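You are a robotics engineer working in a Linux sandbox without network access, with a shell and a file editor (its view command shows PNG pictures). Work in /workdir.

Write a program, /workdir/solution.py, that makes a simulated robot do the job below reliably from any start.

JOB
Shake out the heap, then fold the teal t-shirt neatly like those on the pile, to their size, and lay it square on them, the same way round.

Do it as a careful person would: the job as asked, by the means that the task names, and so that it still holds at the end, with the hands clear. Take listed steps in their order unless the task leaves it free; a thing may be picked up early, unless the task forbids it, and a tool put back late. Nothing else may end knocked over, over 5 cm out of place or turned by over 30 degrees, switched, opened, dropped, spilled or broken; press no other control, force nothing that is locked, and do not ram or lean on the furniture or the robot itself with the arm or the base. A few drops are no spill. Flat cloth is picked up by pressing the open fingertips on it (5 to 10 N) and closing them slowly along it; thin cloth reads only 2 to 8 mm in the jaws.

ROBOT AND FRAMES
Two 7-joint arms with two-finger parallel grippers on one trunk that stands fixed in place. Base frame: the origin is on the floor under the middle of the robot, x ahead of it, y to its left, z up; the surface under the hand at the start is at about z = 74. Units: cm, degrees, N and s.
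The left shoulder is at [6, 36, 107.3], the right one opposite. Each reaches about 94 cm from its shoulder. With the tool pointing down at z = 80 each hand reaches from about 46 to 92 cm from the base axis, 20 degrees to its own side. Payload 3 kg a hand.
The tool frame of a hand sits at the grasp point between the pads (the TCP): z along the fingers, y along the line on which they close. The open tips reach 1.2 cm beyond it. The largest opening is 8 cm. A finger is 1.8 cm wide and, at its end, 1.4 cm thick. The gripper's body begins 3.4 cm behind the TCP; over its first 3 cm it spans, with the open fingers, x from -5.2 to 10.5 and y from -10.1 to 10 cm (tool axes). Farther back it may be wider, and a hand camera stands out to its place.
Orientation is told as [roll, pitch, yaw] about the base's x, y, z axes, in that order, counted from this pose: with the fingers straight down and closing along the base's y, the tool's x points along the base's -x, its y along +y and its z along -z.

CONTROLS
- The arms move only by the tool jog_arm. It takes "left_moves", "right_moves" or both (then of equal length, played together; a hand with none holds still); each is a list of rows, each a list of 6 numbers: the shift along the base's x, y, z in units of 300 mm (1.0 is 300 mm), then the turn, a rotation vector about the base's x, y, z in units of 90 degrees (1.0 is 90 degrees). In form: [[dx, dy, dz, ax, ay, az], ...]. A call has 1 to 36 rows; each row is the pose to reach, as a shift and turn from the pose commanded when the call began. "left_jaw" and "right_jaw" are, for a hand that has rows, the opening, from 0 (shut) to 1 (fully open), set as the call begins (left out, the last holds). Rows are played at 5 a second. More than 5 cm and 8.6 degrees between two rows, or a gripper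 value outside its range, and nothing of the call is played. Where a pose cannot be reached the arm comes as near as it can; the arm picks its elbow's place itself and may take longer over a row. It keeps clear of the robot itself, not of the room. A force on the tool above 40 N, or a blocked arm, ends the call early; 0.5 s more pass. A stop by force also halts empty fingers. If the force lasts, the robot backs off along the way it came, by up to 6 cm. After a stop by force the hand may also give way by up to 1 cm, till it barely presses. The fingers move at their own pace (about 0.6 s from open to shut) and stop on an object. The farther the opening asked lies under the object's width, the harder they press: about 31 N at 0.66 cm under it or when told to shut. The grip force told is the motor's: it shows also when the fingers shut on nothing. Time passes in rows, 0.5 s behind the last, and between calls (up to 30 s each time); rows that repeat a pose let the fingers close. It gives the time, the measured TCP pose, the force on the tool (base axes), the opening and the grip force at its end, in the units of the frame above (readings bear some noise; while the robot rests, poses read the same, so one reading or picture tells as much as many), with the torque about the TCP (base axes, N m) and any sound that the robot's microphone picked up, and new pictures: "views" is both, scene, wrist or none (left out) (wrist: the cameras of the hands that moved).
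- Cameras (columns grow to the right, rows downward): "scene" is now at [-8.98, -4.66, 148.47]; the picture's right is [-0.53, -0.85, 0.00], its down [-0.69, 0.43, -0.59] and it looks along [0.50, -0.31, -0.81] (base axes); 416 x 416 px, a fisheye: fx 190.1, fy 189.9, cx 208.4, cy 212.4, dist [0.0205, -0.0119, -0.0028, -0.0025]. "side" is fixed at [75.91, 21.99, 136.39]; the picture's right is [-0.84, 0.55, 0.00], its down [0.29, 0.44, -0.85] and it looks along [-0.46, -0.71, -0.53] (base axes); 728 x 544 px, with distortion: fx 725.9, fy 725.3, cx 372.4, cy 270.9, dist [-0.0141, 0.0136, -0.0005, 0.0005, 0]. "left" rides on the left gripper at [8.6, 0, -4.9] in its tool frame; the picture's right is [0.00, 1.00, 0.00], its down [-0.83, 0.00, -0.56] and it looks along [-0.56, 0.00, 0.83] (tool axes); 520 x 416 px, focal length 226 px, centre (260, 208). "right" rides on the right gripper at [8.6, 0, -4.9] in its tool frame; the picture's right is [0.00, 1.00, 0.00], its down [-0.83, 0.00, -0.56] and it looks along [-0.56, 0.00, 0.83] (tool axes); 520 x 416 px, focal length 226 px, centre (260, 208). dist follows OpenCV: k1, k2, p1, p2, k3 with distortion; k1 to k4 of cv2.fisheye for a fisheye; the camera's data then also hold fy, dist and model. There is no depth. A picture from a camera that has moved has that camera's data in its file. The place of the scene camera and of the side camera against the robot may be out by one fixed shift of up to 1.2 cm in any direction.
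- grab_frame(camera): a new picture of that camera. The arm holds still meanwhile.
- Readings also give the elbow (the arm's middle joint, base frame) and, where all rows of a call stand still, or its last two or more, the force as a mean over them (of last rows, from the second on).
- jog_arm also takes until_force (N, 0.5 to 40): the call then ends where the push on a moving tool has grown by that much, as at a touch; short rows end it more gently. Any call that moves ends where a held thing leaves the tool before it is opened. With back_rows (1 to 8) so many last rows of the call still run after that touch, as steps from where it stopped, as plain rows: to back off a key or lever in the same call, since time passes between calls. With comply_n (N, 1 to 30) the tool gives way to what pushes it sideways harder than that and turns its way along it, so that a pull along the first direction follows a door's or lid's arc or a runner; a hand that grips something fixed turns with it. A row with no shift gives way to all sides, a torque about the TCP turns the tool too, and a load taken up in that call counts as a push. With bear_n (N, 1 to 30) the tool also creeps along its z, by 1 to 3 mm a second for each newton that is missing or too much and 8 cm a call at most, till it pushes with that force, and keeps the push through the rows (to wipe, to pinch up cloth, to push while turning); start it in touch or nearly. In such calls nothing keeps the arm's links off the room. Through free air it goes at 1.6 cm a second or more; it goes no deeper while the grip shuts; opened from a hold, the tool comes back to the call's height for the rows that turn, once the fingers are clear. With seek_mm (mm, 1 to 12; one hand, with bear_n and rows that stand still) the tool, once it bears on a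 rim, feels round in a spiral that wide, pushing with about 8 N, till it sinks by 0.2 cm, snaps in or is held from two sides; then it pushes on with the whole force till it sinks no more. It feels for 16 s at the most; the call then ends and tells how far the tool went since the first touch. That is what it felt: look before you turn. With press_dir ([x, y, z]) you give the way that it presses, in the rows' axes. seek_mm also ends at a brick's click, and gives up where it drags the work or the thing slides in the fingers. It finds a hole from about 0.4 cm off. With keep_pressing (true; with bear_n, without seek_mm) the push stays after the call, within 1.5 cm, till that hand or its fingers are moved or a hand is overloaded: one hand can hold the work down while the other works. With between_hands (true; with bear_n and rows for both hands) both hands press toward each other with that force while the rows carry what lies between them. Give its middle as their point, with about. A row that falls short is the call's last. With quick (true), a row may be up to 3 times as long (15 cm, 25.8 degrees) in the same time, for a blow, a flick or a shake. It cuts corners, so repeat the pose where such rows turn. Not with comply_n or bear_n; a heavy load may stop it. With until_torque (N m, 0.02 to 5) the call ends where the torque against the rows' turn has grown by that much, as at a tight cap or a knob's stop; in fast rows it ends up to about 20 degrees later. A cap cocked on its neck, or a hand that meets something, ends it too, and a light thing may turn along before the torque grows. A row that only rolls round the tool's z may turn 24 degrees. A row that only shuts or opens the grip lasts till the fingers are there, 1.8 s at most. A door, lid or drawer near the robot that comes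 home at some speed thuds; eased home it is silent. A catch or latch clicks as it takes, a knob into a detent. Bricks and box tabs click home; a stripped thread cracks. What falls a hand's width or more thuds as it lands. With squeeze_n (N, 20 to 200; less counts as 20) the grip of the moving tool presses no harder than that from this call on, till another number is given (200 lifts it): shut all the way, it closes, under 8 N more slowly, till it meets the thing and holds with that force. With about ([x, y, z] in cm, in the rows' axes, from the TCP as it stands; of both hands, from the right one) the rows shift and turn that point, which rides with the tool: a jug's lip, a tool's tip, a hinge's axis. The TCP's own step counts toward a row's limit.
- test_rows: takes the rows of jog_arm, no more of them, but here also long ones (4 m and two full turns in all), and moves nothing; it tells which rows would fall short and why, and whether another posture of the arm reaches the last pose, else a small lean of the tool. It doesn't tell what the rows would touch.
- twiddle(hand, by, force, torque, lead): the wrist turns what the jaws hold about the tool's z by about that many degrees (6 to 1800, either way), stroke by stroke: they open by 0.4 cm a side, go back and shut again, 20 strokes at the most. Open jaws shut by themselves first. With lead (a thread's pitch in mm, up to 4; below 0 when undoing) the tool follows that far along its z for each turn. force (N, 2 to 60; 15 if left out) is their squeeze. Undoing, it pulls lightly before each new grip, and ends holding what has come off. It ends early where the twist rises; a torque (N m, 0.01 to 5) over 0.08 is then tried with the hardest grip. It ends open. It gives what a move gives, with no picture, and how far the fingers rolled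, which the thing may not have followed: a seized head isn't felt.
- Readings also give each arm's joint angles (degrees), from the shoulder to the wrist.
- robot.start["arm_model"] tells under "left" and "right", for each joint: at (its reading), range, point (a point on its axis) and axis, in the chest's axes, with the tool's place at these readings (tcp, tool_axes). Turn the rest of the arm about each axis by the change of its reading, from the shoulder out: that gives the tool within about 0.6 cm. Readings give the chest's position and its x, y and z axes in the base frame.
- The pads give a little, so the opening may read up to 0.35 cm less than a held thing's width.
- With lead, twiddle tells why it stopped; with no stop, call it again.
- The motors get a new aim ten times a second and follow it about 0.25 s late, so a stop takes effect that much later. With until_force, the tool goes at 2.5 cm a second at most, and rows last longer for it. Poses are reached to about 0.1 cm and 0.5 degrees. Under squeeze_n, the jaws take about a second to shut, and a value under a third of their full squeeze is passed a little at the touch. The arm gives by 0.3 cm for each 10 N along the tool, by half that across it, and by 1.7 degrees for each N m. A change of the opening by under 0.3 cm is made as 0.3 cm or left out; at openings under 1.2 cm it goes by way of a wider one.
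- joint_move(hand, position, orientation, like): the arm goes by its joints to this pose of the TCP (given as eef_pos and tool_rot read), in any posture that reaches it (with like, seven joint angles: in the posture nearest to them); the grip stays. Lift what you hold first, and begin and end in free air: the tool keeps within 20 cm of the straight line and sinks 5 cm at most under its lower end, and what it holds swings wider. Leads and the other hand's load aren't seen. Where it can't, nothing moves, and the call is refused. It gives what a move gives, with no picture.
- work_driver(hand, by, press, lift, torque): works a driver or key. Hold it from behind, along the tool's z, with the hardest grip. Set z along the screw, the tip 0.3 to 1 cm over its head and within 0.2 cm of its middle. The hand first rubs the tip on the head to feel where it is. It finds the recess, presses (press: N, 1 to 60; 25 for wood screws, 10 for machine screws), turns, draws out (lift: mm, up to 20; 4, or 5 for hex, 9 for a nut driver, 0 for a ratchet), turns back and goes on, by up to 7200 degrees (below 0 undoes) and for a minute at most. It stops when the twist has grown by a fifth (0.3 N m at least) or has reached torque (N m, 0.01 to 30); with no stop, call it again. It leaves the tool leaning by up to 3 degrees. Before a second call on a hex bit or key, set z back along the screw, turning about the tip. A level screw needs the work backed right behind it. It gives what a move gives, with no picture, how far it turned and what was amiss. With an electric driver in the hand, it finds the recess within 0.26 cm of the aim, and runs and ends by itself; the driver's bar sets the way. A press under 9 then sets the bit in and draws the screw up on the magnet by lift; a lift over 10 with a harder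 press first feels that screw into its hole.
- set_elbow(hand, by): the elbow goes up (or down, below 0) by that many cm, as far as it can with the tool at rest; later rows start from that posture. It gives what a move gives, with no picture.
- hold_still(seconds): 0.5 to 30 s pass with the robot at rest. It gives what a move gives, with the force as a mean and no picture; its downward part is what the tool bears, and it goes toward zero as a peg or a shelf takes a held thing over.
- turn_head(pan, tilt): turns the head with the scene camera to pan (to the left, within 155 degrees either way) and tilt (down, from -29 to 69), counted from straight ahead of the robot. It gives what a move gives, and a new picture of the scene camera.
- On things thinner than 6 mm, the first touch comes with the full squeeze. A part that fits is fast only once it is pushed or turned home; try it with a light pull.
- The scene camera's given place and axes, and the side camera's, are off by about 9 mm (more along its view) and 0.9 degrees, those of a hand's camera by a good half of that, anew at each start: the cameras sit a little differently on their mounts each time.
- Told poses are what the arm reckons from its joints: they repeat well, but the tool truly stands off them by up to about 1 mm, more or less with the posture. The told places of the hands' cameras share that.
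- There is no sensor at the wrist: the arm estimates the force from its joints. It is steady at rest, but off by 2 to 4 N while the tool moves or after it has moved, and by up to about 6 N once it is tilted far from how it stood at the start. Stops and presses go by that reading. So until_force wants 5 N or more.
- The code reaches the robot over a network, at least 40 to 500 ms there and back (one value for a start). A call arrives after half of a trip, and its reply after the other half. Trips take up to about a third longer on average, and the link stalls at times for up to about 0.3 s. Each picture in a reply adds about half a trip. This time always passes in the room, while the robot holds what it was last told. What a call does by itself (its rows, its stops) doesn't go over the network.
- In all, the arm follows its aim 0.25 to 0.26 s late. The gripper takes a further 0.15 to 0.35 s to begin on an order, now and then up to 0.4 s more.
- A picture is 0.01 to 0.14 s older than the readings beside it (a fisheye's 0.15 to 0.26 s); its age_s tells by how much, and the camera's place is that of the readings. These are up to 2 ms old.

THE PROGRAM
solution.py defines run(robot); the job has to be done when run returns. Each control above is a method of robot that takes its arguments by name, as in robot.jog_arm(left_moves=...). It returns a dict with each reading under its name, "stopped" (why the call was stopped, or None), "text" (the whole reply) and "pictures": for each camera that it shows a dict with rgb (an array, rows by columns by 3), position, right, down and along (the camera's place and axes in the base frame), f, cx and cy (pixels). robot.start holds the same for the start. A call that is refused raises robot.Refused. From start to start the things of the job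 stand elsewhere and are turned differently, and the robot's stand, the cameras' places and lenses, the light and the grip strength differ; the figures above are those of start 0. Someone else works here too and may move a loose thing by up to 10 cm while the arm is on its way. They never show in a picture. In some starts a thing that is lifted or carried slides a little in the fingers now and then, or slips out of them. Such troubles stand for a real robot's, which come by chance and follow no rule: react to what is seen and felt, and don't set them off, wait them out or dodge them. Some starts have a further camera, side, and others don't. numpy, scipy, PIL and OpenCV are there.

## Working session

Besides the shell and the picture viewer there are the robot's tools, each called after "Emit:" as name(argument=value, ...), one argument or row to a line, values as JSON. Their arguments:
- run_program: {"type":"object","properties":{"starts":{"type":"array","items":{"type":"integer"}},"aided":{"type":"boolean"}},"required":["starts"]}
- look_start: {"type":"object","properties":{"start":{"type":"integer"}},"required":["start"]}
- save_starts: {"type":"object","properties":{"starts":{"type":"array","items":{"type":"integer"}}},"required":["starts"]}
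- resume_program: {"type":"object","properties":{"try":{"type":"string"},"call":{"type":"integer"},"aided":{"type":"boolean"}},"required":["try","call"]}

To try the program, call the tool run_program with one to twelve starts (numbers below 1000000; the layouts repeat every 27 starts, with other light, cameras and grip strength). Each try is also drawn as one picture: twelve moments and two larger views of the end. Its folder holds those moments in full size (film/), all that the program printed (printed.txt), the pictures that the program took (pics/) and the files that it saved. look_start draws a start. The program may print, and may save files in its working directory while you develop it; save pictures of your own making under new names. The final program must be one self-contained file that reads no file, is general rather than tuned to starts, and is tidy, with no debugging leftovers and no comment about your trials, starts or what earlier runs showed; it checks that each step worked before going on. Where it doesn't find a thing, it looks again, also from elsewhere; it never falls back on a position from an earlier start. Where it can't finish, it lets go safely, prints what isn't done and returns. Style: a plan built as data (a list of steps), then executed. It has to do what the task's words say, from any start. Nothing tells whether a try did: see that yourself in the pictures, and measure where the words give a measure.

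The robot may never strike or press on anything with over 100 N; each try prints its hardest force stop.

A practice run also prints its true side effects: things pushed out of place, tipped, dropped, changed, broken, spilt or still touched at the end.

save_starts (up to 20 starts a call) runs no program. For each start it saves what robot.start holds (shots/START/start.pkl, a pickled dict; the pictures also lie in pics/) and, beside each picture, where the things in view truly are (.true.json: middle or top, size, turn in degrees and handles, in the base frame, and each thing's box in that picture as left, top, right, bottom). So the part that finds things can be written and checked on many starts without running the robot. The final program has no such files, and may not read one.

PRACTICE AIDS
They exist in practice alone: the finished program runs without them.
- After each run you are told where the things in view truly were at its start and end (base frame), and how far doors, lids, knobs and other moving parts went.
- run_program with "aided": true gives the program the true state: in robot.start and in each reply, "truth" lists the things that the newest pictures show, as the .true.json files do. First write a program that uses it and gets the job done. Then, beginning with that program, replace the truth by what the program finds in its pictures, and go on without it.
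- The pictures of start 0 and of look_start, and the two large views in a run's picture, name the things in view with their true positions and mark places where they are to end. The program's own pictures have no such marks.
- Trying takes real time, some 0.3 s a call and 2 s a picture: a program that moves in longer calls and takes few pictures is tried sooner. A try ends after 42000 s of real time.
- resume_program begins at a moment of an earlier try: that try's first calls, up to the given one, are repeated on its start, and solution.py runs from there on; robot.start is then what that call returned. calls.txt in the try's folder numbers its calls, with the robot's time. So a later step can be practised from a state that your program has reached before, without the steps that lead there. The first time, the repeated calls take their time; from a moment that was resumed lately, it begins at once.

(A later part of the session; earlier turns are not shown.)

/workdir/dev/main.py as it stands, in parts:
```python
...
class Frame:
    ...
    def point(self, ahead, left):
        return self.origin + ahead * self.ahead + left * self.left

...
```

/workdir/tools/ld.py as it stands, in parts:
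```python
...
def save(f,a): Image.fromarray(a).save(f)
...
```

View /tmp/m53.png

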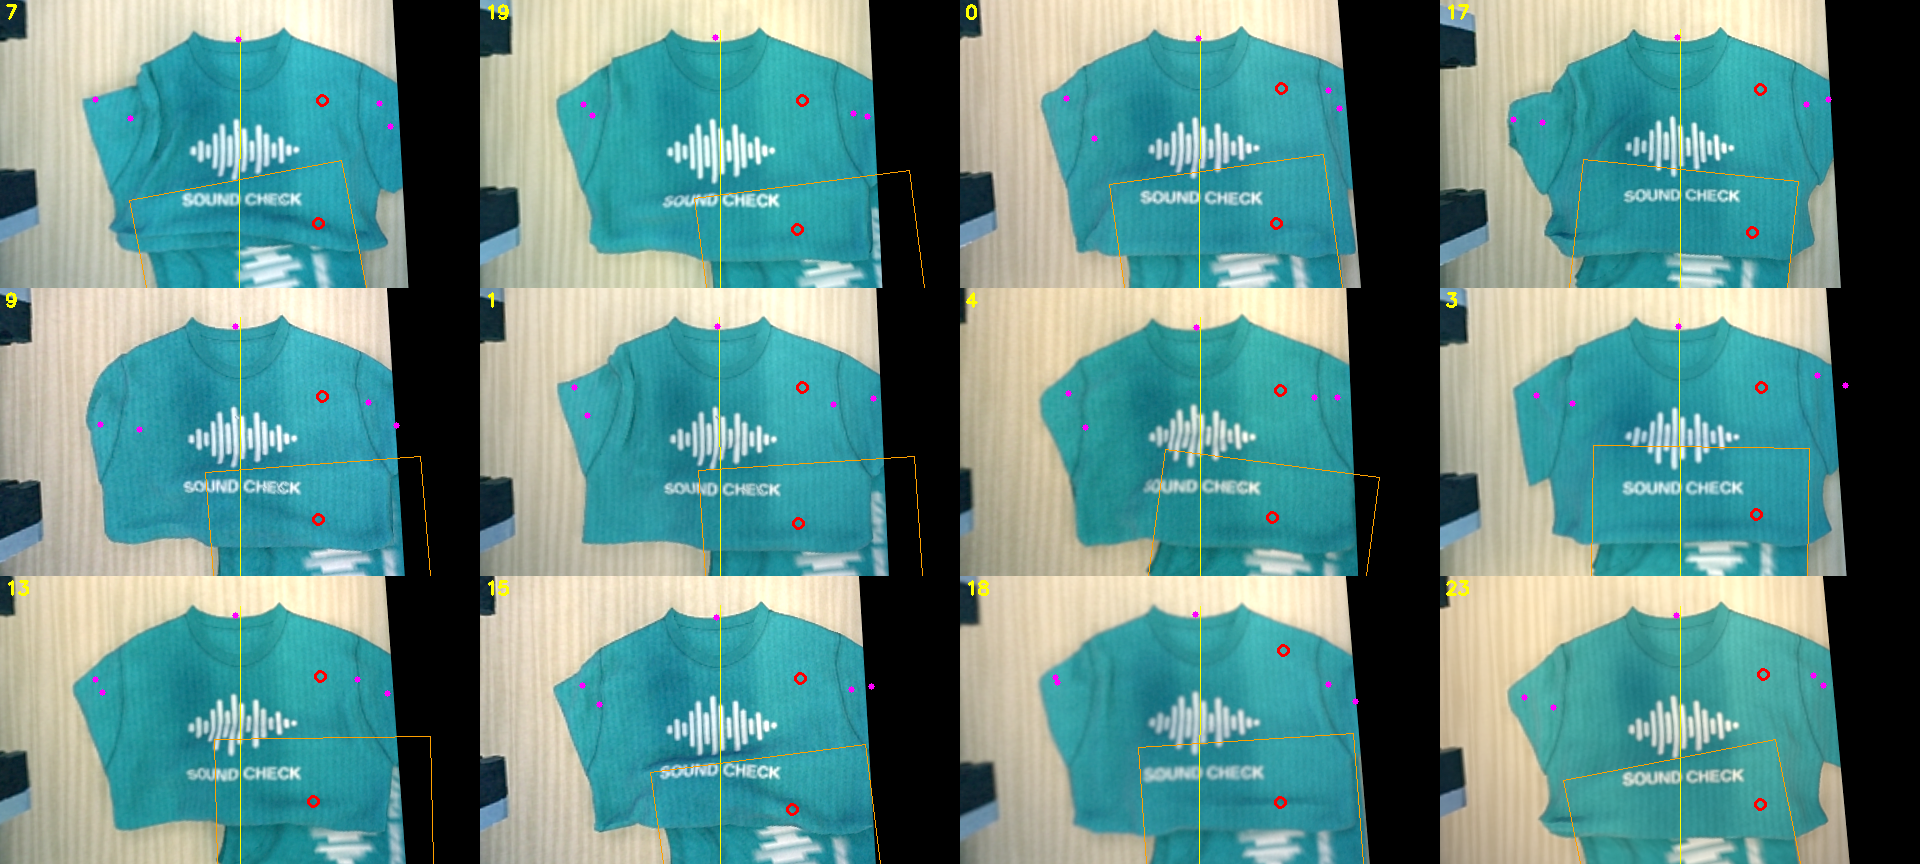

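View /tmp/m54.png

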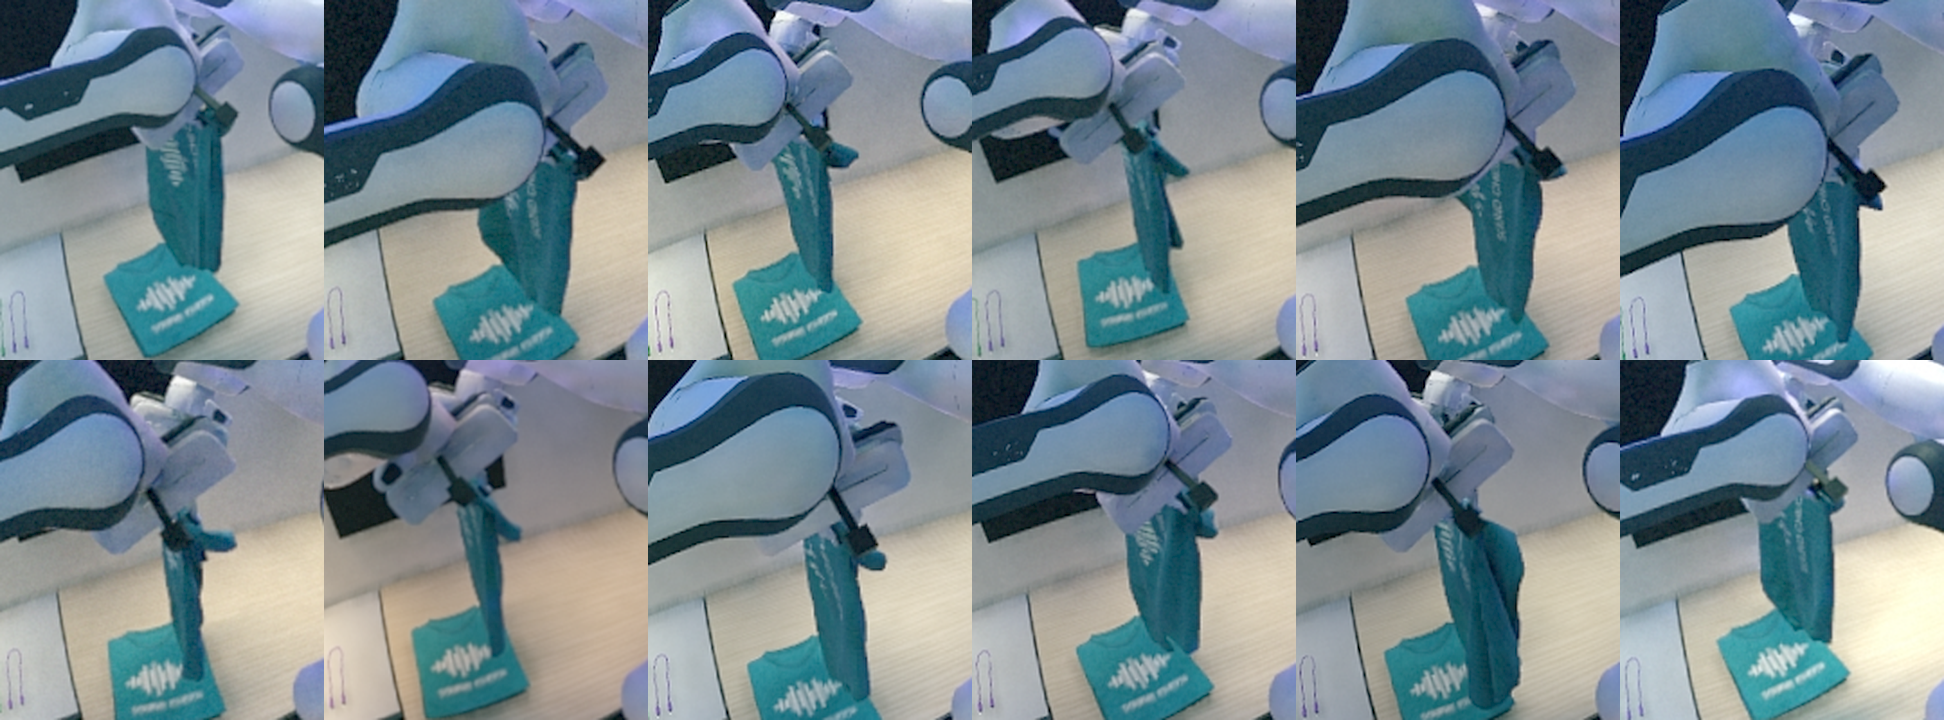

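```bash
cd /workdir; for k in 7 19 0 17 9 1 4 3 13 15 18 23; do echo $k $(grep -A3 -E '^#[0-9]+ (look_down<(shake_out|lay_sideways|fold_across)|shake_out)' runs/030_start$k/log.txt | grep -o 'open [0-9.]*') '|' $(grep -hE 'pinch<(fold_across|spread|pick_up):shut' runs/030_start$k/log.txt | grep -o ' o[0-9.]*'); done; grep -A4 -E '^#(25|28|29) ' runs/030_start7/log.txt | cut -c1-210;  grep -A4 -E '^#(25|28|29) ' runs/030_start3/log.txt | cut -c1-210; python - <<'E'
from PIL import Image
ims=[]
for k in (7,3,4,17):
  for n,c in ((28,'left'),(28,'right'),(29,'left'),(29,'right')):
    im=Image.open(f'/workdir/runs/030_start{k}/p0{n}_{c}.png').convert('RGB').rotate(180).resize((450,360),Image.LANCZOS); ims.append(im.point(lambda v:255*(v/255)**.6))
M=Image.new('RGB',(450*4,360*4))
for i,im in enumerate(ims): M.paste(im,(i%4*450,i//4*360))
M.save('/tmp/m55.png')
E
```

```text
7 open 0.13 open 0.35 open 0.39 open 0.87 open 0.47 | o7.96 o0.7 o0.31 o0.43 o0.78 o0.74
19 open 0.12 open 0.32 open 0.37 open 0.87 open 0.5 | o8.0 o0.66 o0.35 o0.62 o0.51 o0.62
0 open 0.12 open 0.31 open 0.37 open 0.86 open 0.49 | o7.99 o0.65 o0.41 o0.51 o0.41 o0.61
17 open 0.14 open 0.31 open 0.38 open 0.84 open 0.5 | o7.99 o0.61 o0.36 o0.47 o0.47 o0.43
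9 open 0.13 open 0.32 open 0.38 open 0.86 open 0.49 | o8.01 o0.66 o0.38 o0.45 o0.53 o0.42
1 open 0.12 open 0.32 open 0.37 open 0.87 open 0.51 | o7.95 o0.65 o0.42 o0.45 o0.45 o0.4
4 open 0.12 open 0.31 open 0.38 open 0.85 open 0.49 | o8.0 o0.61 o0.41 o0.46 o0.43 o0.49
3 open 0.12 open 0.32 open 0.38 open 0.86 open 0.51 | o7.95 o0.64 o0.42 o0.64 o0.56 o0.39
13 open 0.13 open 0.33 open 0.36 open 0.86 open 0.48 | o7.95 o0.68 o0.43 o0.7 o0.46 o0.7
15 open 0.13 open 0.33 open 0.37 open 0.86 open 0.49 | o8.01 o0.72 o0.42 o0.39 o0.63 o0.48
18 open 0.13 open 0.32 open 0.37 open 0.86 open 0.49 | o7.98 o0.69 o0.42 o0.46 o0.43 o0.46
23 open 0.13 open 0.32 open 0.38 open 0.87 open 0.51 | o7.97 o0.74 o0.4 o0.62 o0.37 o0.47
#25 pinch<fold_across t=79.4 w=26  | l [37.4, -37.07, 76.69] F[0.1, -0.8, 1.3] o7.96 | r [72.88, -37.86, 76.58] F[1.4, 0.8, -0.8] o7.96
      J [65.9, 65.8, 4.5, 62.5, -26.0, 44.0, 69.6] e[ 19.   6. 113.] [-14.9, 45.1, 12.4, 105.6, -22.7, 19.5, 14.9] e[ 34. -42. 124.]
#26 pinch<fold_across:press t=81.5 w=87  | l [37.76, -37.24, 75.63] F[-0.4, 1.1, 6.8] o7.96 | r [73.2, -37.84, 75.6] F[0.5, -0.8, 7.9] o7.96
      J [65.8, 68.0, 4.4, 60.0, -25.8, 44.1, 69.2] e[ 19.   6. 112.] [-14.3, 46.8, 11.8, 104.2, -22.9, 19.0, 15.0] e[ 34. -41. 123.]
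#27 pinch<fold_across:shut t=87.1 w=245  | l [37.91, -37.3, 75.61] F[1.3, 0.3, 10.1] o0.78 | r [73.27, -37.85, 75.62] F[1.8, -0.1, 8.0] o0.74
--
#28 fold_across t=90.4 w=138  | l [35.82, -45.47, 103.39] F[1.5, -1.8, 2.0] o0.66 | r [72.55, -48.77, 103.48] F[0.9, -0.2, -1.7] o0.66
      J [50.8, 49.9, 27.1, 69.5, -25.4, 24.2, 80.0] e[ 21.  11. 122.] [-52.6, 26.6, 42.0, 100.0, 11.2, 51.7, -14.0] e[ 22. -48. 133.]
    T [[76.2, -42.9, 74.7], [33.6, -44.0, 75.7], [31.4, -42.7, 77.8], [79.4, -47.2, 79.3]] neck [55.2, -56.7, 74.2] open 0.17 top 104.4 corners [[26.7, -48.7, 77.5], [80.8, -51.3, 80.0], [79.6, -46.7, 81.1], [3
#29 fold_across t=93.9 w=200  | l [38.79, -16.79, 81.39] F[0.3, -1.1, 1.6] o0.66 | r [74.74, -19.94, 81.29] F[0.7, -0.6, -0.7] o0.66
      J [42.9, 33.2, 12.7, 119.3, -37.7, 15.4, 84.2] e[ 22.  18. 129.] [-4.5, 44.4, 17.9, 100.9, -13.5, 22.5, 25.0] e[ 34. -36. 124.]
    T [[74.6, -37.7, 74.2], [33.1, -38.1, 74.2], [31.4, -34.2, 74.1], [80.4, -41.1, 74.1]] neck [56.0, -50.0, 74.2] open 0.46 top 82.6 corners [[27.4, -39.9, 75.1], [83.0, -41.4, 75.5], [80.0, -20.0, 79.7], [33
    P [55.7, -12.6, 76.9] -82.0
#30 look_down<fold_across t=98.4 w=98  | l [35.97, 14.04, 109.98] F[-0.6, -0.4, -0.8] o3.55 | r [59.61, -40.19, 120.0] F[0.9, 0.1, -1.8] o3.59
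#25 pinch<fold_across t=81.0 w=27  | l [38.75, -27.04, 76.67] F[0.7, 0.5, -0.1] o8.01 | r [74.09, -28.51, 76.68] F[0.3, 1.1, 1.0] o8.01
      J [72.2, 51.3, -9.7, 90.3, -5.7, 33.6, 69.0] e[ 16.   8. 121.] [-15.0, 49.2, 21.5, 100.0, -39.8, 25.7, 35.3] e[ 35. -41. 122.]
#26 pinch<fold_across:press t=83.1 w=94  | l [39.06, -27.2, 75.61] F[-2.1, 1.5, 7.7] o8.01 | r [74.44, -28.48, 75.6] F[-1.0, -0.6, 5.7] o8.01
      J [71.9, 53.0, -9.5, 88.8, -5.6, 33.3, 68.8] e[ 17.   8. 120.] [-14.3, 51.0, 20.8, 98.5, -40.0, 25.3, 35.3] e[ 35. -40. 121.]
#27 pinch<fold_across:shut t=88.7 w=310  | l [39.14, -27.22, 75.6] F[0.0, 0.6, 8.1] o0.56 | r [74.53, -28.53, 75.62] F[-0.3, 1.2, 7.8] o0.39
--
#28 fold_across t=91.7 w=174  | l [37.06, -36.59, 105.61] F[2.6, -0.4, -4.1] o0.53 | r [73.8, -39.99, 105.75] F[0.6, -0.1, 0.1] o0.39
      J [58.1, 29.6, 10.3, 95.3, 10.1, 15.5, 55.7] e[ 17.  16. 131.] [-59.0, 31.3, 59.6, 101.0, -3.1, 49.6, 2.9] e[ 22. -50. 132.]
    T [[72.7, -34.5, 77.3], [34.3, -35.6, 76.7], [30.0, -36.0, 79.8], [80.8, -37.3, 80.5]] neck [56.4, -45.2, 74.2] open 0.14 top 107.1 corners [[28.5, -35.3, 81.2], [27.9, -41.4, 78.9], [81.8, -41.7, 80.9], [8
    P [55.4, -7.1, 76.9] -95.0
#29 fold_across t=95.6 w=172  | l [40.05, -7.83, 81.27] F[1.9, -1.2, -0.7] o0.53 | r [76.03, -10.95, 81.28] F[-0.3, 0.0, 0.7] o0.39
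      J [58.0, 25.4, -5.4, 135.2, -0.8, 4.2, 50.0] e[ 18.  19. 132.] [-2.4, 51.8, 24.8, 89.9, -28.1, 28.7, 40.3] e[ 36. -34. 121.]
    T [[75.1, -29.9, 74.1], [33.9, -31.6, 74.2], [29.5, -29.5, 74.1], [81.0, -31.7, 74.1]] neck [56.5, -41.4, 74.2] open 0.49 top 82.8 corners [[26.5, -30.7, 74.9], [85.5, -33.6, 74.5], [81.1, -10.7, 80.1], [34
    P [55.4, -7.1, 76.9] -95.0
#30 look_down<fold_across t=100.1 w=97  | l [35.98, 13.99, 110.03] F[-0.1, 1.9, 0.1] o3.64 | r [60.96, -30.9, 120.08] F[-1.4, 1.6, 2.0] o3.58
```

View /tmp/m55.png

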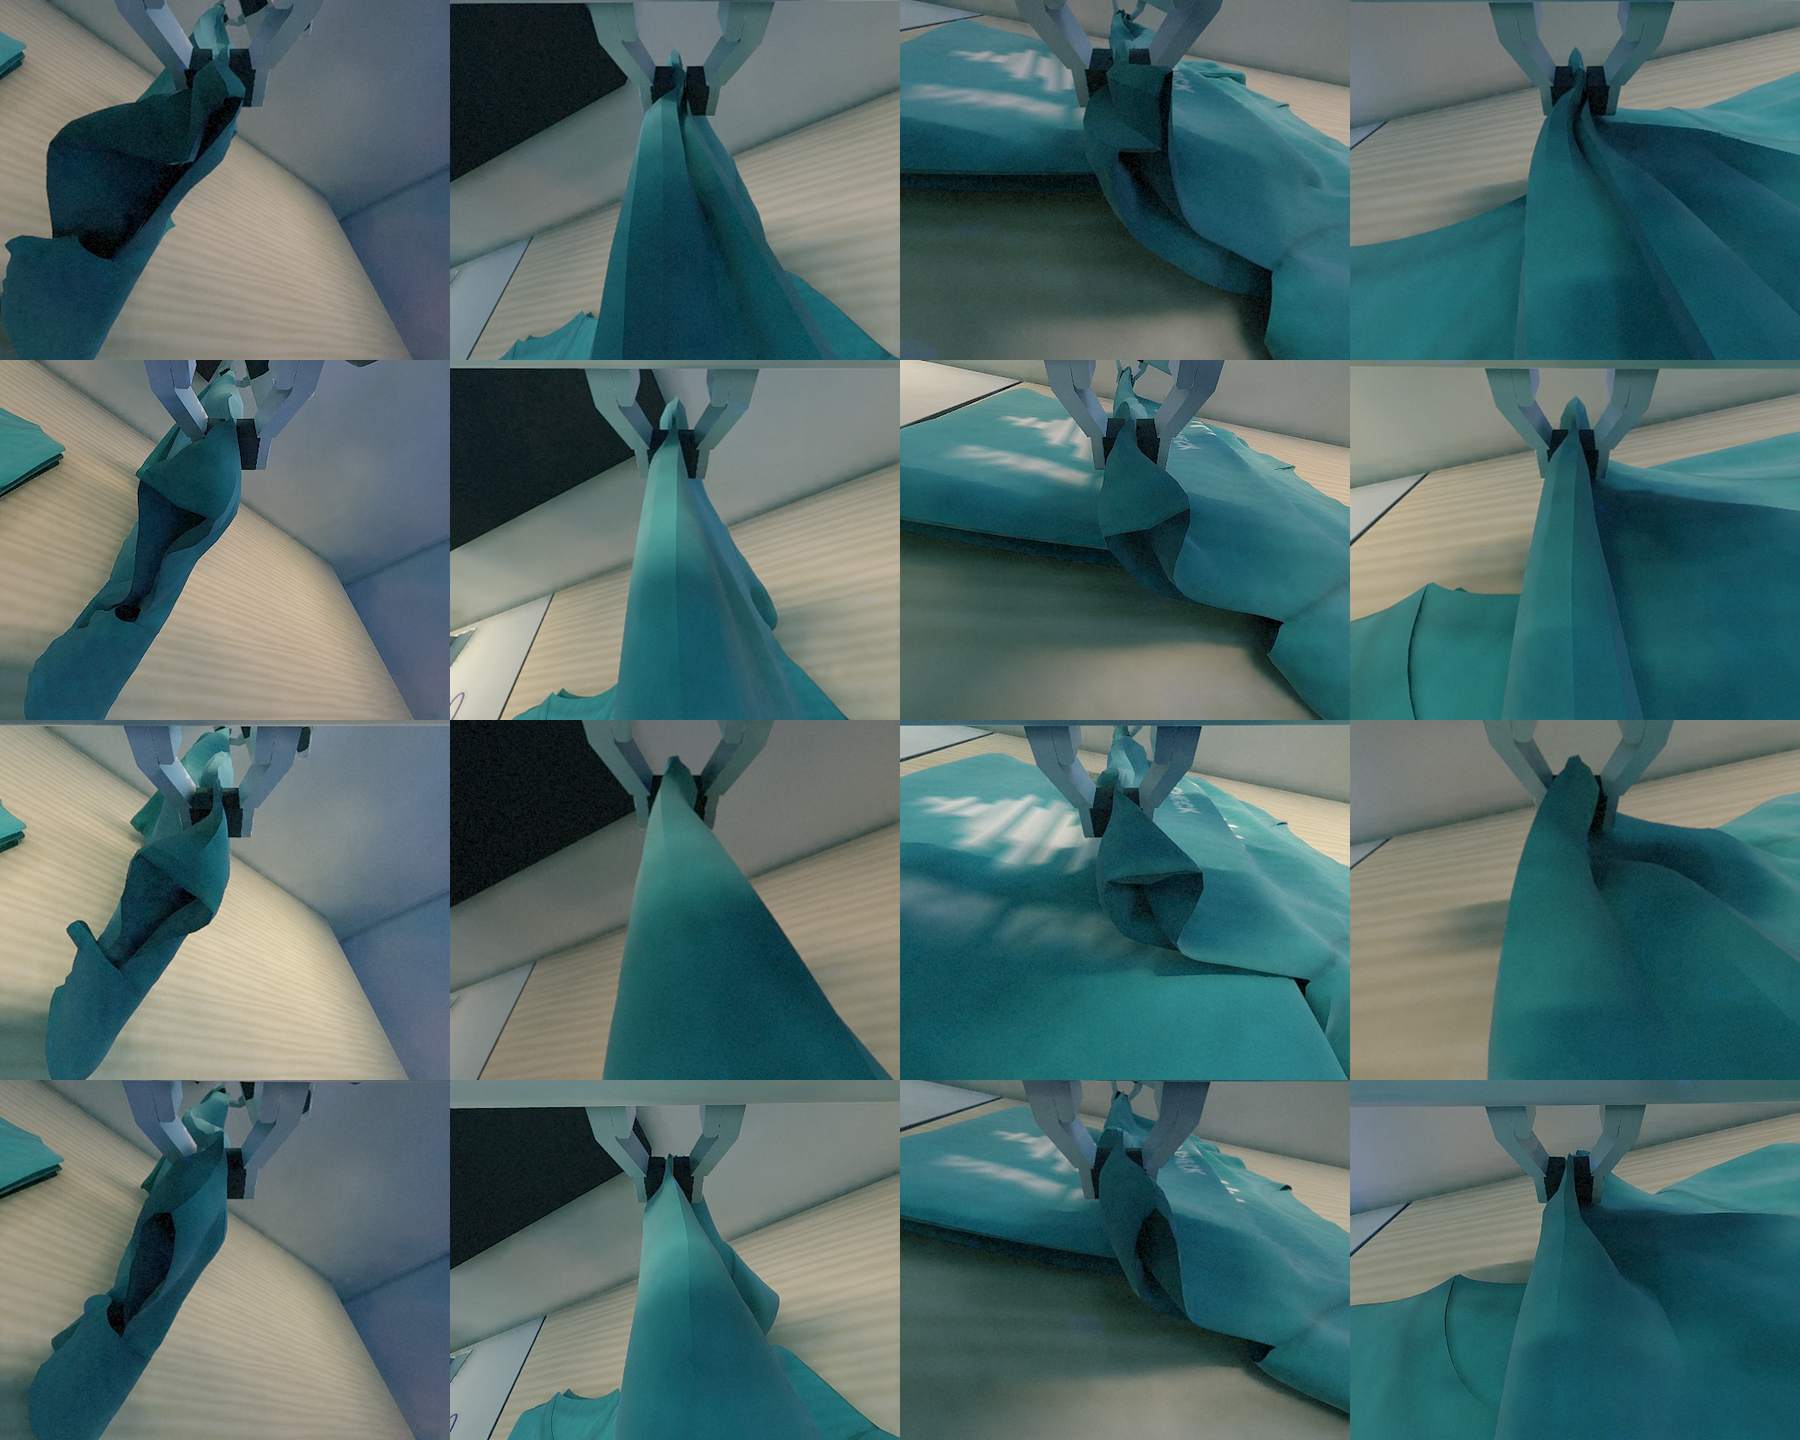

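```bash
cd /workdir && wc -l dev/*.py && cat mk.sh && cat dev/v3.py && sed -n 1,420p dev/main.py
```

```text
    83 dev/base.py
    83 dev/bot2.py
    42 dev/bot3.py
    39 dev/bot4.py
    12 dev/e1.py
    35 dev/e2.py
    72 dev/e3.py
   122 dev/e4.py
   133 dev/e5.py
   146 dev/e6.py
    35 dev/flat.py
    17 dev/ghost.py
    39 dev/ghost2.py
    21 dev/k1.py
    24 dev/k2.py
     7 dev/keys.py
    34 dev/kin.py
   969 dev/main.py
   937 dev/main_027.py
   970 dev/main_sides_first.py
    16 dev/r1.py
    31 dev/tips.py
     3 dev/v1.py
     2 dev/v2.py
     3 dev/v3.py
    75 dev/wrap.py
  3950 total
#!/bin/bash
cd /workdir; cat "$@" > solution.py
MAX_RESTARTS=0; PROFILE=True
VARS={7:{},19:{},0:dict(SIDE_HOLD=(9,2.5)),17:dict(SIDE_HOLD=(9,2.5),PAT_YAW=90),9:dict(SIDE_HOLD=(12.5,2.5)),1:dict(SIDE_HOLD=(11,1.5),PAT_YAW=90),4:dict(APEX=5),3:dict(APEX=5,SPLAY=4),
13:dict(LEANS=((-15,15),(0,20),(25,35))),15:dict(SPLAY=4,PAT_HEIGHT=1.1),18:dict(SIDE_HOLD=(7,2)),23:dict(SHAKE=0,PAT_HEIGHT=1.1)}
"""Shakes out a heaped t-shirt, folds it like those on the pile and lays it on them.

The right hand lifts the shirt by a tip and the left hand catches its lowest corner. Held so,
it is shaken and laid down, which bares a shoulder. Held by that shoulder and the hem, it is
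spread face up. Lifted across its middle and laid back, it has its hem folded under. Pinched
along one side and laid on the pile in a U, it has both sides folded under.

Units are cm, degrees and N, in the robot's base frame. "Near" and "far" are seen from the robot.
"""
import math
import time
from collections import namedtuple

import cv2
import numpy as np
from scipy import ndimage
from scipy.optimize import minimize
from scipy.signal import find_peaks
from scipy.spatial.transform import Rotation, Slerp

# The robot.
HANDS = ("left", "right")
SIDE = {"left": 1, "right": -1}
SHOULDER = {"left": np.array([6, 36, 107.3]), "right": np.array([6, -36, 107.3])}
FINGERTIP = 1.2                 # how far the tips reach beyond the TCP
CLOTH_IN_JAWS = (0.07, 2.0)     # openings that mean a hold on cloth
TUCK = 2.4                      # cloth that a pinch gathers on either side of its ridge
CALM = 5.5                      # rows of one swing of the hanging shirt

# The workplace.
TABLE = 74.05
TABLE_NEAR_EDGE = 20
PILE_TOP = TABLE + 3.75
HANG_AXIS = np.array([42.0, -28.0])     # both hands reach this vertical, one high and one low
CATCH_HEIGHT = 91

# The shirt's pattern. Its top edge is given as distances from the middle and drops below the
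# collar's two points.
TOP_EDGE = np.array([[0, 3, 5, 7.2, 9, 12, 14, 17, 21, 24, 28, 32, 35.6],
                     [1.75, 1.45, 0.85, 0.2, 1.6, 2.9, 3.8, 5.15, 6.9, 8.5, 11, 13.3, 15.9]])
CUFF_END = (-23.0, 31.8)
HALF_BODY = 23.7
BODY_LENGTH = 66.8

# The handling.
SHOULDER_HOLD = (-8.0, 18.0)    # where the shirt is held for spreading, in the collar's frame
SPREAD_HEADING = -95
SPREAD_GAP = 7.3                  # from the pile to the cross line of the spread shirt
CROSS_HOLD = {"left": -19.5, "right": 16.0}     # the pinches of the cross fold, from the middle
CROSS_ALLOWANCE = 1.8          # of the cross line's distance from the collar
CROSS_END = -18                 # where the cross fold is laid, from where it is picked up
CROSS_DRAG = 1.0
SIDE_HOLD = (11.0, 2.5)          # the pinches of the side fold, from the collar and the cross fold
SIDE_ALLOWANCE = 0.3            # cloth that goes into the bend of a side fold
OVERSHOOT = 0.7
STRETCH = 0.8
SHAKE = 7
SPLAY = 10
LEANS = ((-30, 25), (-10, 25), (20, 40))
LOW = 0.72
END = (2.2, 3.2)
APEX = 3.0
PAT_YAW = 0
PAT_HEIGHT = 1.5
SIDE_SHIFT = 0
MAX_RESTARTS = 7
MAX_SECONDS = 24000


class Setback(Exception):
    """A step did not work out."""


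# ---------------------------------------------------------------- geometry

TOOL_DOWN = np.diag([-1.0, 1.0, -1.0])


def unit(vector):
    return np.asarray(vector, float) / np.linalg.norm(vector)


def at(place, height):
    return np.array([place[0], place[1], height], float)


def along(degrees):
    return np.array([math.cos(math.radians(degrees)), math.sin(math.radians(degrees))])


def heading_of(vector):
    return math.degrees(math.atan2(vector[1], vector[0]))


def distance(a, b):
    return float(np.linalg.norm(np.subtract(a, b)))


def aim(azimuth, tilt, spin=0):
    """Fingers down, then tilted towards an azimuth and spun about their own axis."""
    return Rotation.from_euler("ZYZ", [azimuth, -tilt, spin], degrees=True).as_matrix() @ TOOL_DOWN


def grip(yaw, azimuth=0, tilt=0):
    """Fingers down and closing across the yaw, then tilted towards an azimuth."""
    return aim(azimuth, tilt, yaw - azimuth)


def tilted(rotation, azimuth, tilt):
    return Rotation.from_rotvec(at(along(azimuth - 90), 0) * math.radians(tilt)).as_matrix() @ rotation


def turn_between(start, end):
    return Rotation.from_matrix(end @ start.T).as_rotvec(degrees=True)


class Frame:
    """A place and a heading on the table; its coordinates count ahead and to the left."""

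    def __init__(self, origin, heading):
        self.origin, self.heading = np.array(origin, float), heading
        self.axes = np.array([along(heading), along(heading + 90)])
        self.ahead, self.left = self.axes

    def point(self, ahead, left):
        return self.origin + ahead * self.ahead + left * self.left

    def local(self, points):
        return (np.asarray(points) - self.origin) @ self.axes.T


class Pile(Frame):
    """The folded shirts: their middle, the heading of their collars and their size."""

    def __init__(self, origin, heading, width, length):
        super().__init__(origin, heading)
        self.width, self.length = width, length

    def hides(self, points):
        """Which points of a top view from the right may show the pile."""
        ahead, left = np.moveaxis(self.local(points), -1, 0)
        return (abs(ahead) < self.length / 2 + 6) & (left > -self.width / 2 - 2)


# ---------------------------------------------------------------- seeing

class Camera:
    """A picture of a hand's camera, whose told place is off by `error` along its own axes."""

    def __init__(self, picture, error=(0, 0, 0)):
        self.rgb = picture["rgb"]
        self.axes = np.array([picture["right"], picture["down"], picture["along"]], float)
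        self.position = np.array(picture["position"], float) - error @ self.axes
        self.focal, self.centre = picture["f"], np.array([picture["cx"], picture["cy"]])

    def sample(self, image, points):
        """The image's values where it shows a grid of points."""
        local = (points - self.position) @ self.axes.T
        pixels = local[..., :2] / np.maximum(local[..., 2:], 1e-3) * self.focal + self.centre
        return cv2.remap(image, pixels.astype(np.float32), None, cv2.INTER_LINEAR)


def is_teal(rgb, most_red):
    red, green, blue = np.moveaxis(cv2.GaussianBlur(rgb.astype(np.float32), (0, 0), 1.0), -1, 0)
    return (red + 2 < most_red * (green + 2)) & (blue < 2.1 * green) & (blue > 0.72 * green)


def largest_part(mask, weight=1):
    labels, count = ndimage.label(mask)
    if count == 0:
        return mask
    return labels == 1 + np.argmax(ndimage.sum(mask * weight, labels, range(1, count + 1)))


class TopView:
    """The teal cloth on the table, as a map at a given height."""

    CORNER, SIZE, PER_CM = np.array([10, -125]), (92, 158), 4

    def __init__(self, camera, height, beside=None):
        cells = np.indices([n * self.PER_CM for n in self.SIZE]).transpose(1, 2, 0)
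        self.grid = self.CORNER + cells / self.PER_CM
        rgb = camera.sample(camera.rgb, np.dstack([self.grid, np.full(cells.shape[:2], height)]))
        teal = is_teal(rgb, 0.68) & (rgb[..., 1] > 22) & (self.grid[..., 0] > TABLE_NEAR_EDGE)
        self.teal = ndimage.binary_opening(teal)
        self.mask = ndimage.binary_fill_holes(self.teal)
        if beside is not None:
            self.mask = largest_part(self.mask & ~beside.hides(self.grid))
        self.area = self.mask.sum() / self.PER_CM ** 2
        self.field = (ndimage.distance_transform_edt(~self.mask)
                      - ndimage.distance_transform_edt(self.mask)) / self.PER_CM
        self.outline = self.grid[self.mask & ~ndimage.binary_erosion(self.mask)]

    def read(self, layer, points):
        cells = np.moveaxis((np.asarray(points) - self.CORNER) * self.PER_CM, -1, 0)
        return ndimage.map_coordinates(layer, cells, order=1, mode="nearest")

    def outside(self, points):
        """How far points lie outside the cloth; below zero on it."""
        return self.read(self.field, points)

    def edge(self, start, direction):
        """How far the cloth goes on from a point of it, or None."""
        steps = np.arange(0, 30, 0.1)
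        off = self.outside(start + steps[:, None] * direction) > 0
        return steps[off.argmax()] if off.any() and not off[0] else None

    def print_middle(self, collar):
        """The middle of the print on the chest, or None if no print shows."""
        chest = np.mgrid[-31:-11:0.25, -13:13:0.25].reshape(2, -1).T @ collar.axes + collar.origin
        ink = self.read((self.mask & ~self.teal).astype(float), chest)
        return ink @ chest / ink.sum() if ink.mean() > 0.05 else None


class Shape:
    """A stretch of outline, with the cloth to its left, that can be fitted to a top view."""

    def __init__(self, corners, spacing=0.7):
        corners = np.array(corners, float)
        run = np.r_[0, np.cumsum(np.linalg.norm(np.diff(corners, axis=0), axis=1))]
        marks = np.arange(0, run[-1], spacing)
        self.points = np.stack([np.interp(marks, run, column) for column in corners.T], -1)
        tangent = np.gradient(ndimage.uniform_filter1d(self.points, 5, axis=0, mode="nearest"), axis=0)
        self.outward = tangent[:, ::-1] * [1, -1] / np.linalg.norm(tangent, axis=1)[:, None]

    def keep(self, chosen):
        self.points, self.outward = self.points[chosen], self.outward[chosen]

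    def misfit(self, view, poses):
        """From 0 for a perfect match to above 1, for poses given as x, y and heading."""
        poses = np.asarray(poses, float)
        cos, sin = np.cos(np.radians(poses[..., 2])), np.sin(np.radians(poses[..., 2]))
        axes = np.stack([np.stack([cos, sin], -1), np.stack([-sin, cos], -1)], -2)
        points, outward = self.points @ axes + poses[..., None, :2], self.outward @ axes
        return (np.minimum(abs(view.outside(points)), 1)
                + 0.3 * (view.outside(points - 2 * outward) > 0)
                + 0.3 * (view.outside(points + 2 * outward) < 0)).mean(-1)

    def fit(self, view, places, headings, worst):
        """The best frame near any of the places and headings, or None if it fits too badly."""
        if len(places) == 0:
            return None
        poses = np.array([(*place, heading) for place in places for heading in headings])
        misfits = np.concatenate([self.misfit(view, poses[i:i + 2000]) for i in range(0, len(poses), 2000)])
        simplex = np.vstack([np.zeros(3), np.diag([0.6, 0.6, 3])])
        best = min((minimize(lambda pose: self.misfit(view, pose), poses[i], method="Nelder-Mead",
                             options=dict(initial_simplex=poses[i] + simplex, xatol=0.03, fatol=0.002))
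                    for i in np.argsort(misfits)[:5]), key=lambda result: result.fun)
        return Frame(best.x[:2], (best.x[2] + 180) % 360 - 180) if best.fun < worst else None


def top_edge(right, left):
    """The shirt's top edge between two distances to the left of the collar's middle."""
    marks = np.r_[-TOP_EDGE[0][:0:-1], TOP_EDGE[0]]
    marks = np.r_[right, marks[(marks > right) & (marks < left)], left]
    return np.stack([-np.interp(abs(marks), *TOP_EDGE), marks], -1)


def folded_shape(width, length):
    collar = top_edge(-width / 2, width / 2) + [length / 2, 0]
    return Shape([*collar, (-length / 2, width / 2), (-length / 2, -width / 2), collar[0]], 1.0)


def locate_collar(view, corners, near, radius, heading, worst):
    """The collar's frame: between its two points, heading away from the hem."""
    places = view.outline[::3] + TOP_EDGE[1][0] * along(heading)
    places = places[np.linalg.norm(places - near, axis=1) < radius]
    return Shape(corners).fit(view, places, heading + np.arange(-28, 29, 4), worst)


def locate_pile(camera):
    """Fits a folded shirt to the picture, then measures it from edge to edge."""
    view = TopView(camera, PILE_TOP - 0.5)
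    deep = view.grid[::4, ::4][view.field[::4, ::4] < -11.5]
    frame = folded_shape(28, 35.5).fit(view, deep[::1 + len(deep) // 150], np.arange(-180, 180, 6), 0.6)
    if frame is None:
        return None

    def reach(direction, starts):
        found = [view.edge(frame.point(*start), direction) for start in starts]
        found = [value for value in found if value is not None]
        return np.median(found) if found else np.nan

    sides = [(ahead, 0) for ahead in range(-14, 13, 2)]
    left, right = reach(frame.left, sides), reach(-frame.left, sides)
    fold = reach(-frame.ahead, [(0, left) for left in range(-10, 11, 2)])
    neck = reach(frame.ahead, [(0, left) for left in (-1, 0, 1)]) + TOP_EDGE[1][0]
    if np.isnan(left + right + fold + neck):
        return None
    return Pile(frame.point((neck - fold) / 2, (left - right) / 2), frame.heading, left + right, neck + fold)


def relocate_pile(camera, pile):
    """The pile where it lies now, in case it was moved."""
    view, shape = TopView(camera, PILE_TOP - 0.7), folded_shape(pile.width, pile.length)
    places = pile.origin + np.mgrid[-11:12, -11:12].reshape(2, -1).T
    frame = shape.fit(view, places, pile.heading + np.arange(-12, 13, 4), 0.5)
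    if frame is None or (distance(frame.origin, pile.origin) < 2 and abs(frame.heading - pile.heading) < 6):
        return pile
    return Pile(frame.origin, frame.heading, pile.width, pile.length)


def locate_tips(view, pile):
    """Where the cloth sticks out, farthest first, as frames on it that head outwards."""
    if view.area < 100:
        return []
    middle = view.grid[view.mask].mean(0)
    outline = view.outline[pile.local(view.outline)[:, 1] < -pile.width / 2 - 5]
    outline = outline[(np.linalg.norm(outline - SHOULDER["right"][:2], axis=1) < 78) & (outline[:, 0] > 25)]
    tips = []
    while len(outline) and len(tips) < 3:
        tip = outline[np.linalg.norm(outline - middle, axis=1).argmax()]
        root = view.grid[view.mask & (np.linalg.norm(view.grid - tip, axis=-1) < 5)].mean(0)
        tips.append(Frame(root, heading_of(tip - root)))
        outline = outline[np.linalg.norm(outline - tip, axis=1) > 12]
    return tips


def locate_chest(camera, planned):
    """The collar's frame near a planned one, and whether the print shows; None if it isn't flat."""
    view = TopView(camera, TABLE + 0.6)
    collar = locate_collar(view, top_edge(-14, 11), planned.origin, 14, planned.heading, 0.5)
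    if collar is None:
        return None
    middle = view.print_middle(collar)
    if middle is None:
        return collar, False
    return Frame(collar.origin, heading_of(collar.origin - middle)), True


def hanging_tips(camera):
    """Rays to the downward tips of the cloth that hangs about the hang axis."""
    reach = distance(HANG_AXIS, camera.position[:2])
    forward = at(unit(HANG_AXIS - camera.position[:2]), 0)
    across, up = np.meshgrid(np.arange(-24, 24, 0.2), np.arange(-0.2 * reach, reach, 0.2))
    rays = reach * forward + across[..., None] * np.cross([0, 0, 1], forward) + up[..., None] * [0, 0, 1]
    mask = camera.sample(is_teal(camera.rgb, 0.4).astype(np.float32), camera.position + rays) > 0.5
    mask = ndimage.binary_opening(ndimage.binary_closing(mask, iterations=2), iterations=2)
    mask = largest_part(mask, up > 0.25 * reach)
    if mask.sum() < 500:
        return []
    lowest = np.where(mask.any(0), mask.argmax(0), len(mask))
    tips = []
    for column in find_peaks(-ndimage.gaussian_filter1d(lowest.astype(float), 2), prominence=7)[0]:
        row = min(lowest[max(column - 3, 0):column + 4].min(), len(mask) - 1)
        labels = ndimage.label(mask[row:row + 10])[0]
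        if labels[:, column].any():
            middle = np.nonzero(labels == labels[:, column].max())[1].mean()
            tips.append(unit(rays[row, round(middle)]))
    return tips


def locate_lowest_tip(first, second):
    """The lowest tip of the hanging cloth, from two pictures; None if they show none."""
    rays = hanging_tips(second)
    if not rays:
        return None
    ray = min(rays, key=lambda tip: tip[2])
    axis = distance(HANG_AXIS, second.position[:2]) / np.linalg.norm(ray[:2])
    gap, reach = 2.5, axis - 5
    for other in hanging_tips(first):
        lengths = np.linalg.lstsq(np.c_[ray, -other], first.position - second.position, rcond=None)[0]
        apart = distance(second.position + lengths[0] * ray, first.position + lengths[1] * other)
        if apart < gap and abs(lengths[0] - axis) < 14:
            gap, reach = apart, lengths[0]
    return second.position + reach * ray


# ---------------------------------------------------------------- moving

class Arms:
    """The robot, with its latest readings and pictures."""

    def __init__(self, robot):
        self.robot, self.readings, self.cameras = robot, robot.start, {}
        self.camera_errors = {hand: np.zeros(3) for hand in HANDS}

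    def call(self, control, **arguments):
        self.readings = getattr(self.robot, control)(**arguments)
        pictures = self.readings.get("pictures") or {}
        self.cameras = {hand: Camera(pictures[hand], self.camera_errors[hand]) for hand in HANDS if hand in pictures}

    def position(self, hand):
        return np.array(self.readings[hand + "_eef_pos"], float)

    def pose(self, hand):
        turn = Rotation.from_euler("xyz", self.readings[hand + "_tool_rot"], degrees=True)
        return self.position(hand), turn.as_matrix() @ TOOL_DOWN

    def holds(self, hand):
        return CLOTH_IN_JAWS[0] < self.readings[hand + "_opening"] < CLOTH_IN_JAWS[1]

    def span(self):
        return distance(self.position("left"), self.position("right"))

    def clear_elbow(self):
        """Raises the right elbow if it has swung over towards the left arm."""
        base = SHOULDER["right"][:2]
        arm = Frame(base, heading_of(self.position("right")[:2] - base))
        if arm.local(self.readings["right_elbow"][:2])[1] > 4.5:
            self.call("set_elbow", hand="right", by=15)

    def unwind(self, hand, position, tilt):
        """Takes an empty hand to a place by its joints, into the posture that it began in."""
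        try:
            self.call("joint_move", hand=hand, position=list(map(float, position)), orientation=[0, tilt, 0],
                      like=list(self.robot.start[hand + "_joint angles"]))
        except self.robot.Refused as refusal:
            print(f"The {hand} arm keeps its posture: {refusal}")

    def jog(self, rows, jaw, options):
        """Plays poses for one or both hands in one call."""
        arguments = dict(options)
        for hand, poses in rows.items():
            position, rotation = self.pose(hand)
            arguments[hand + "_moves"] = [[*map(float, (place - position) / 30),
                                           *map(float, turn_between(rotation, turn) / 90)]
                                          for place, turn in poses]
            if max(map(step_between, [(position, rotation)] + poses, poses)) > 4.9:
                arguments["quick"] = True
```

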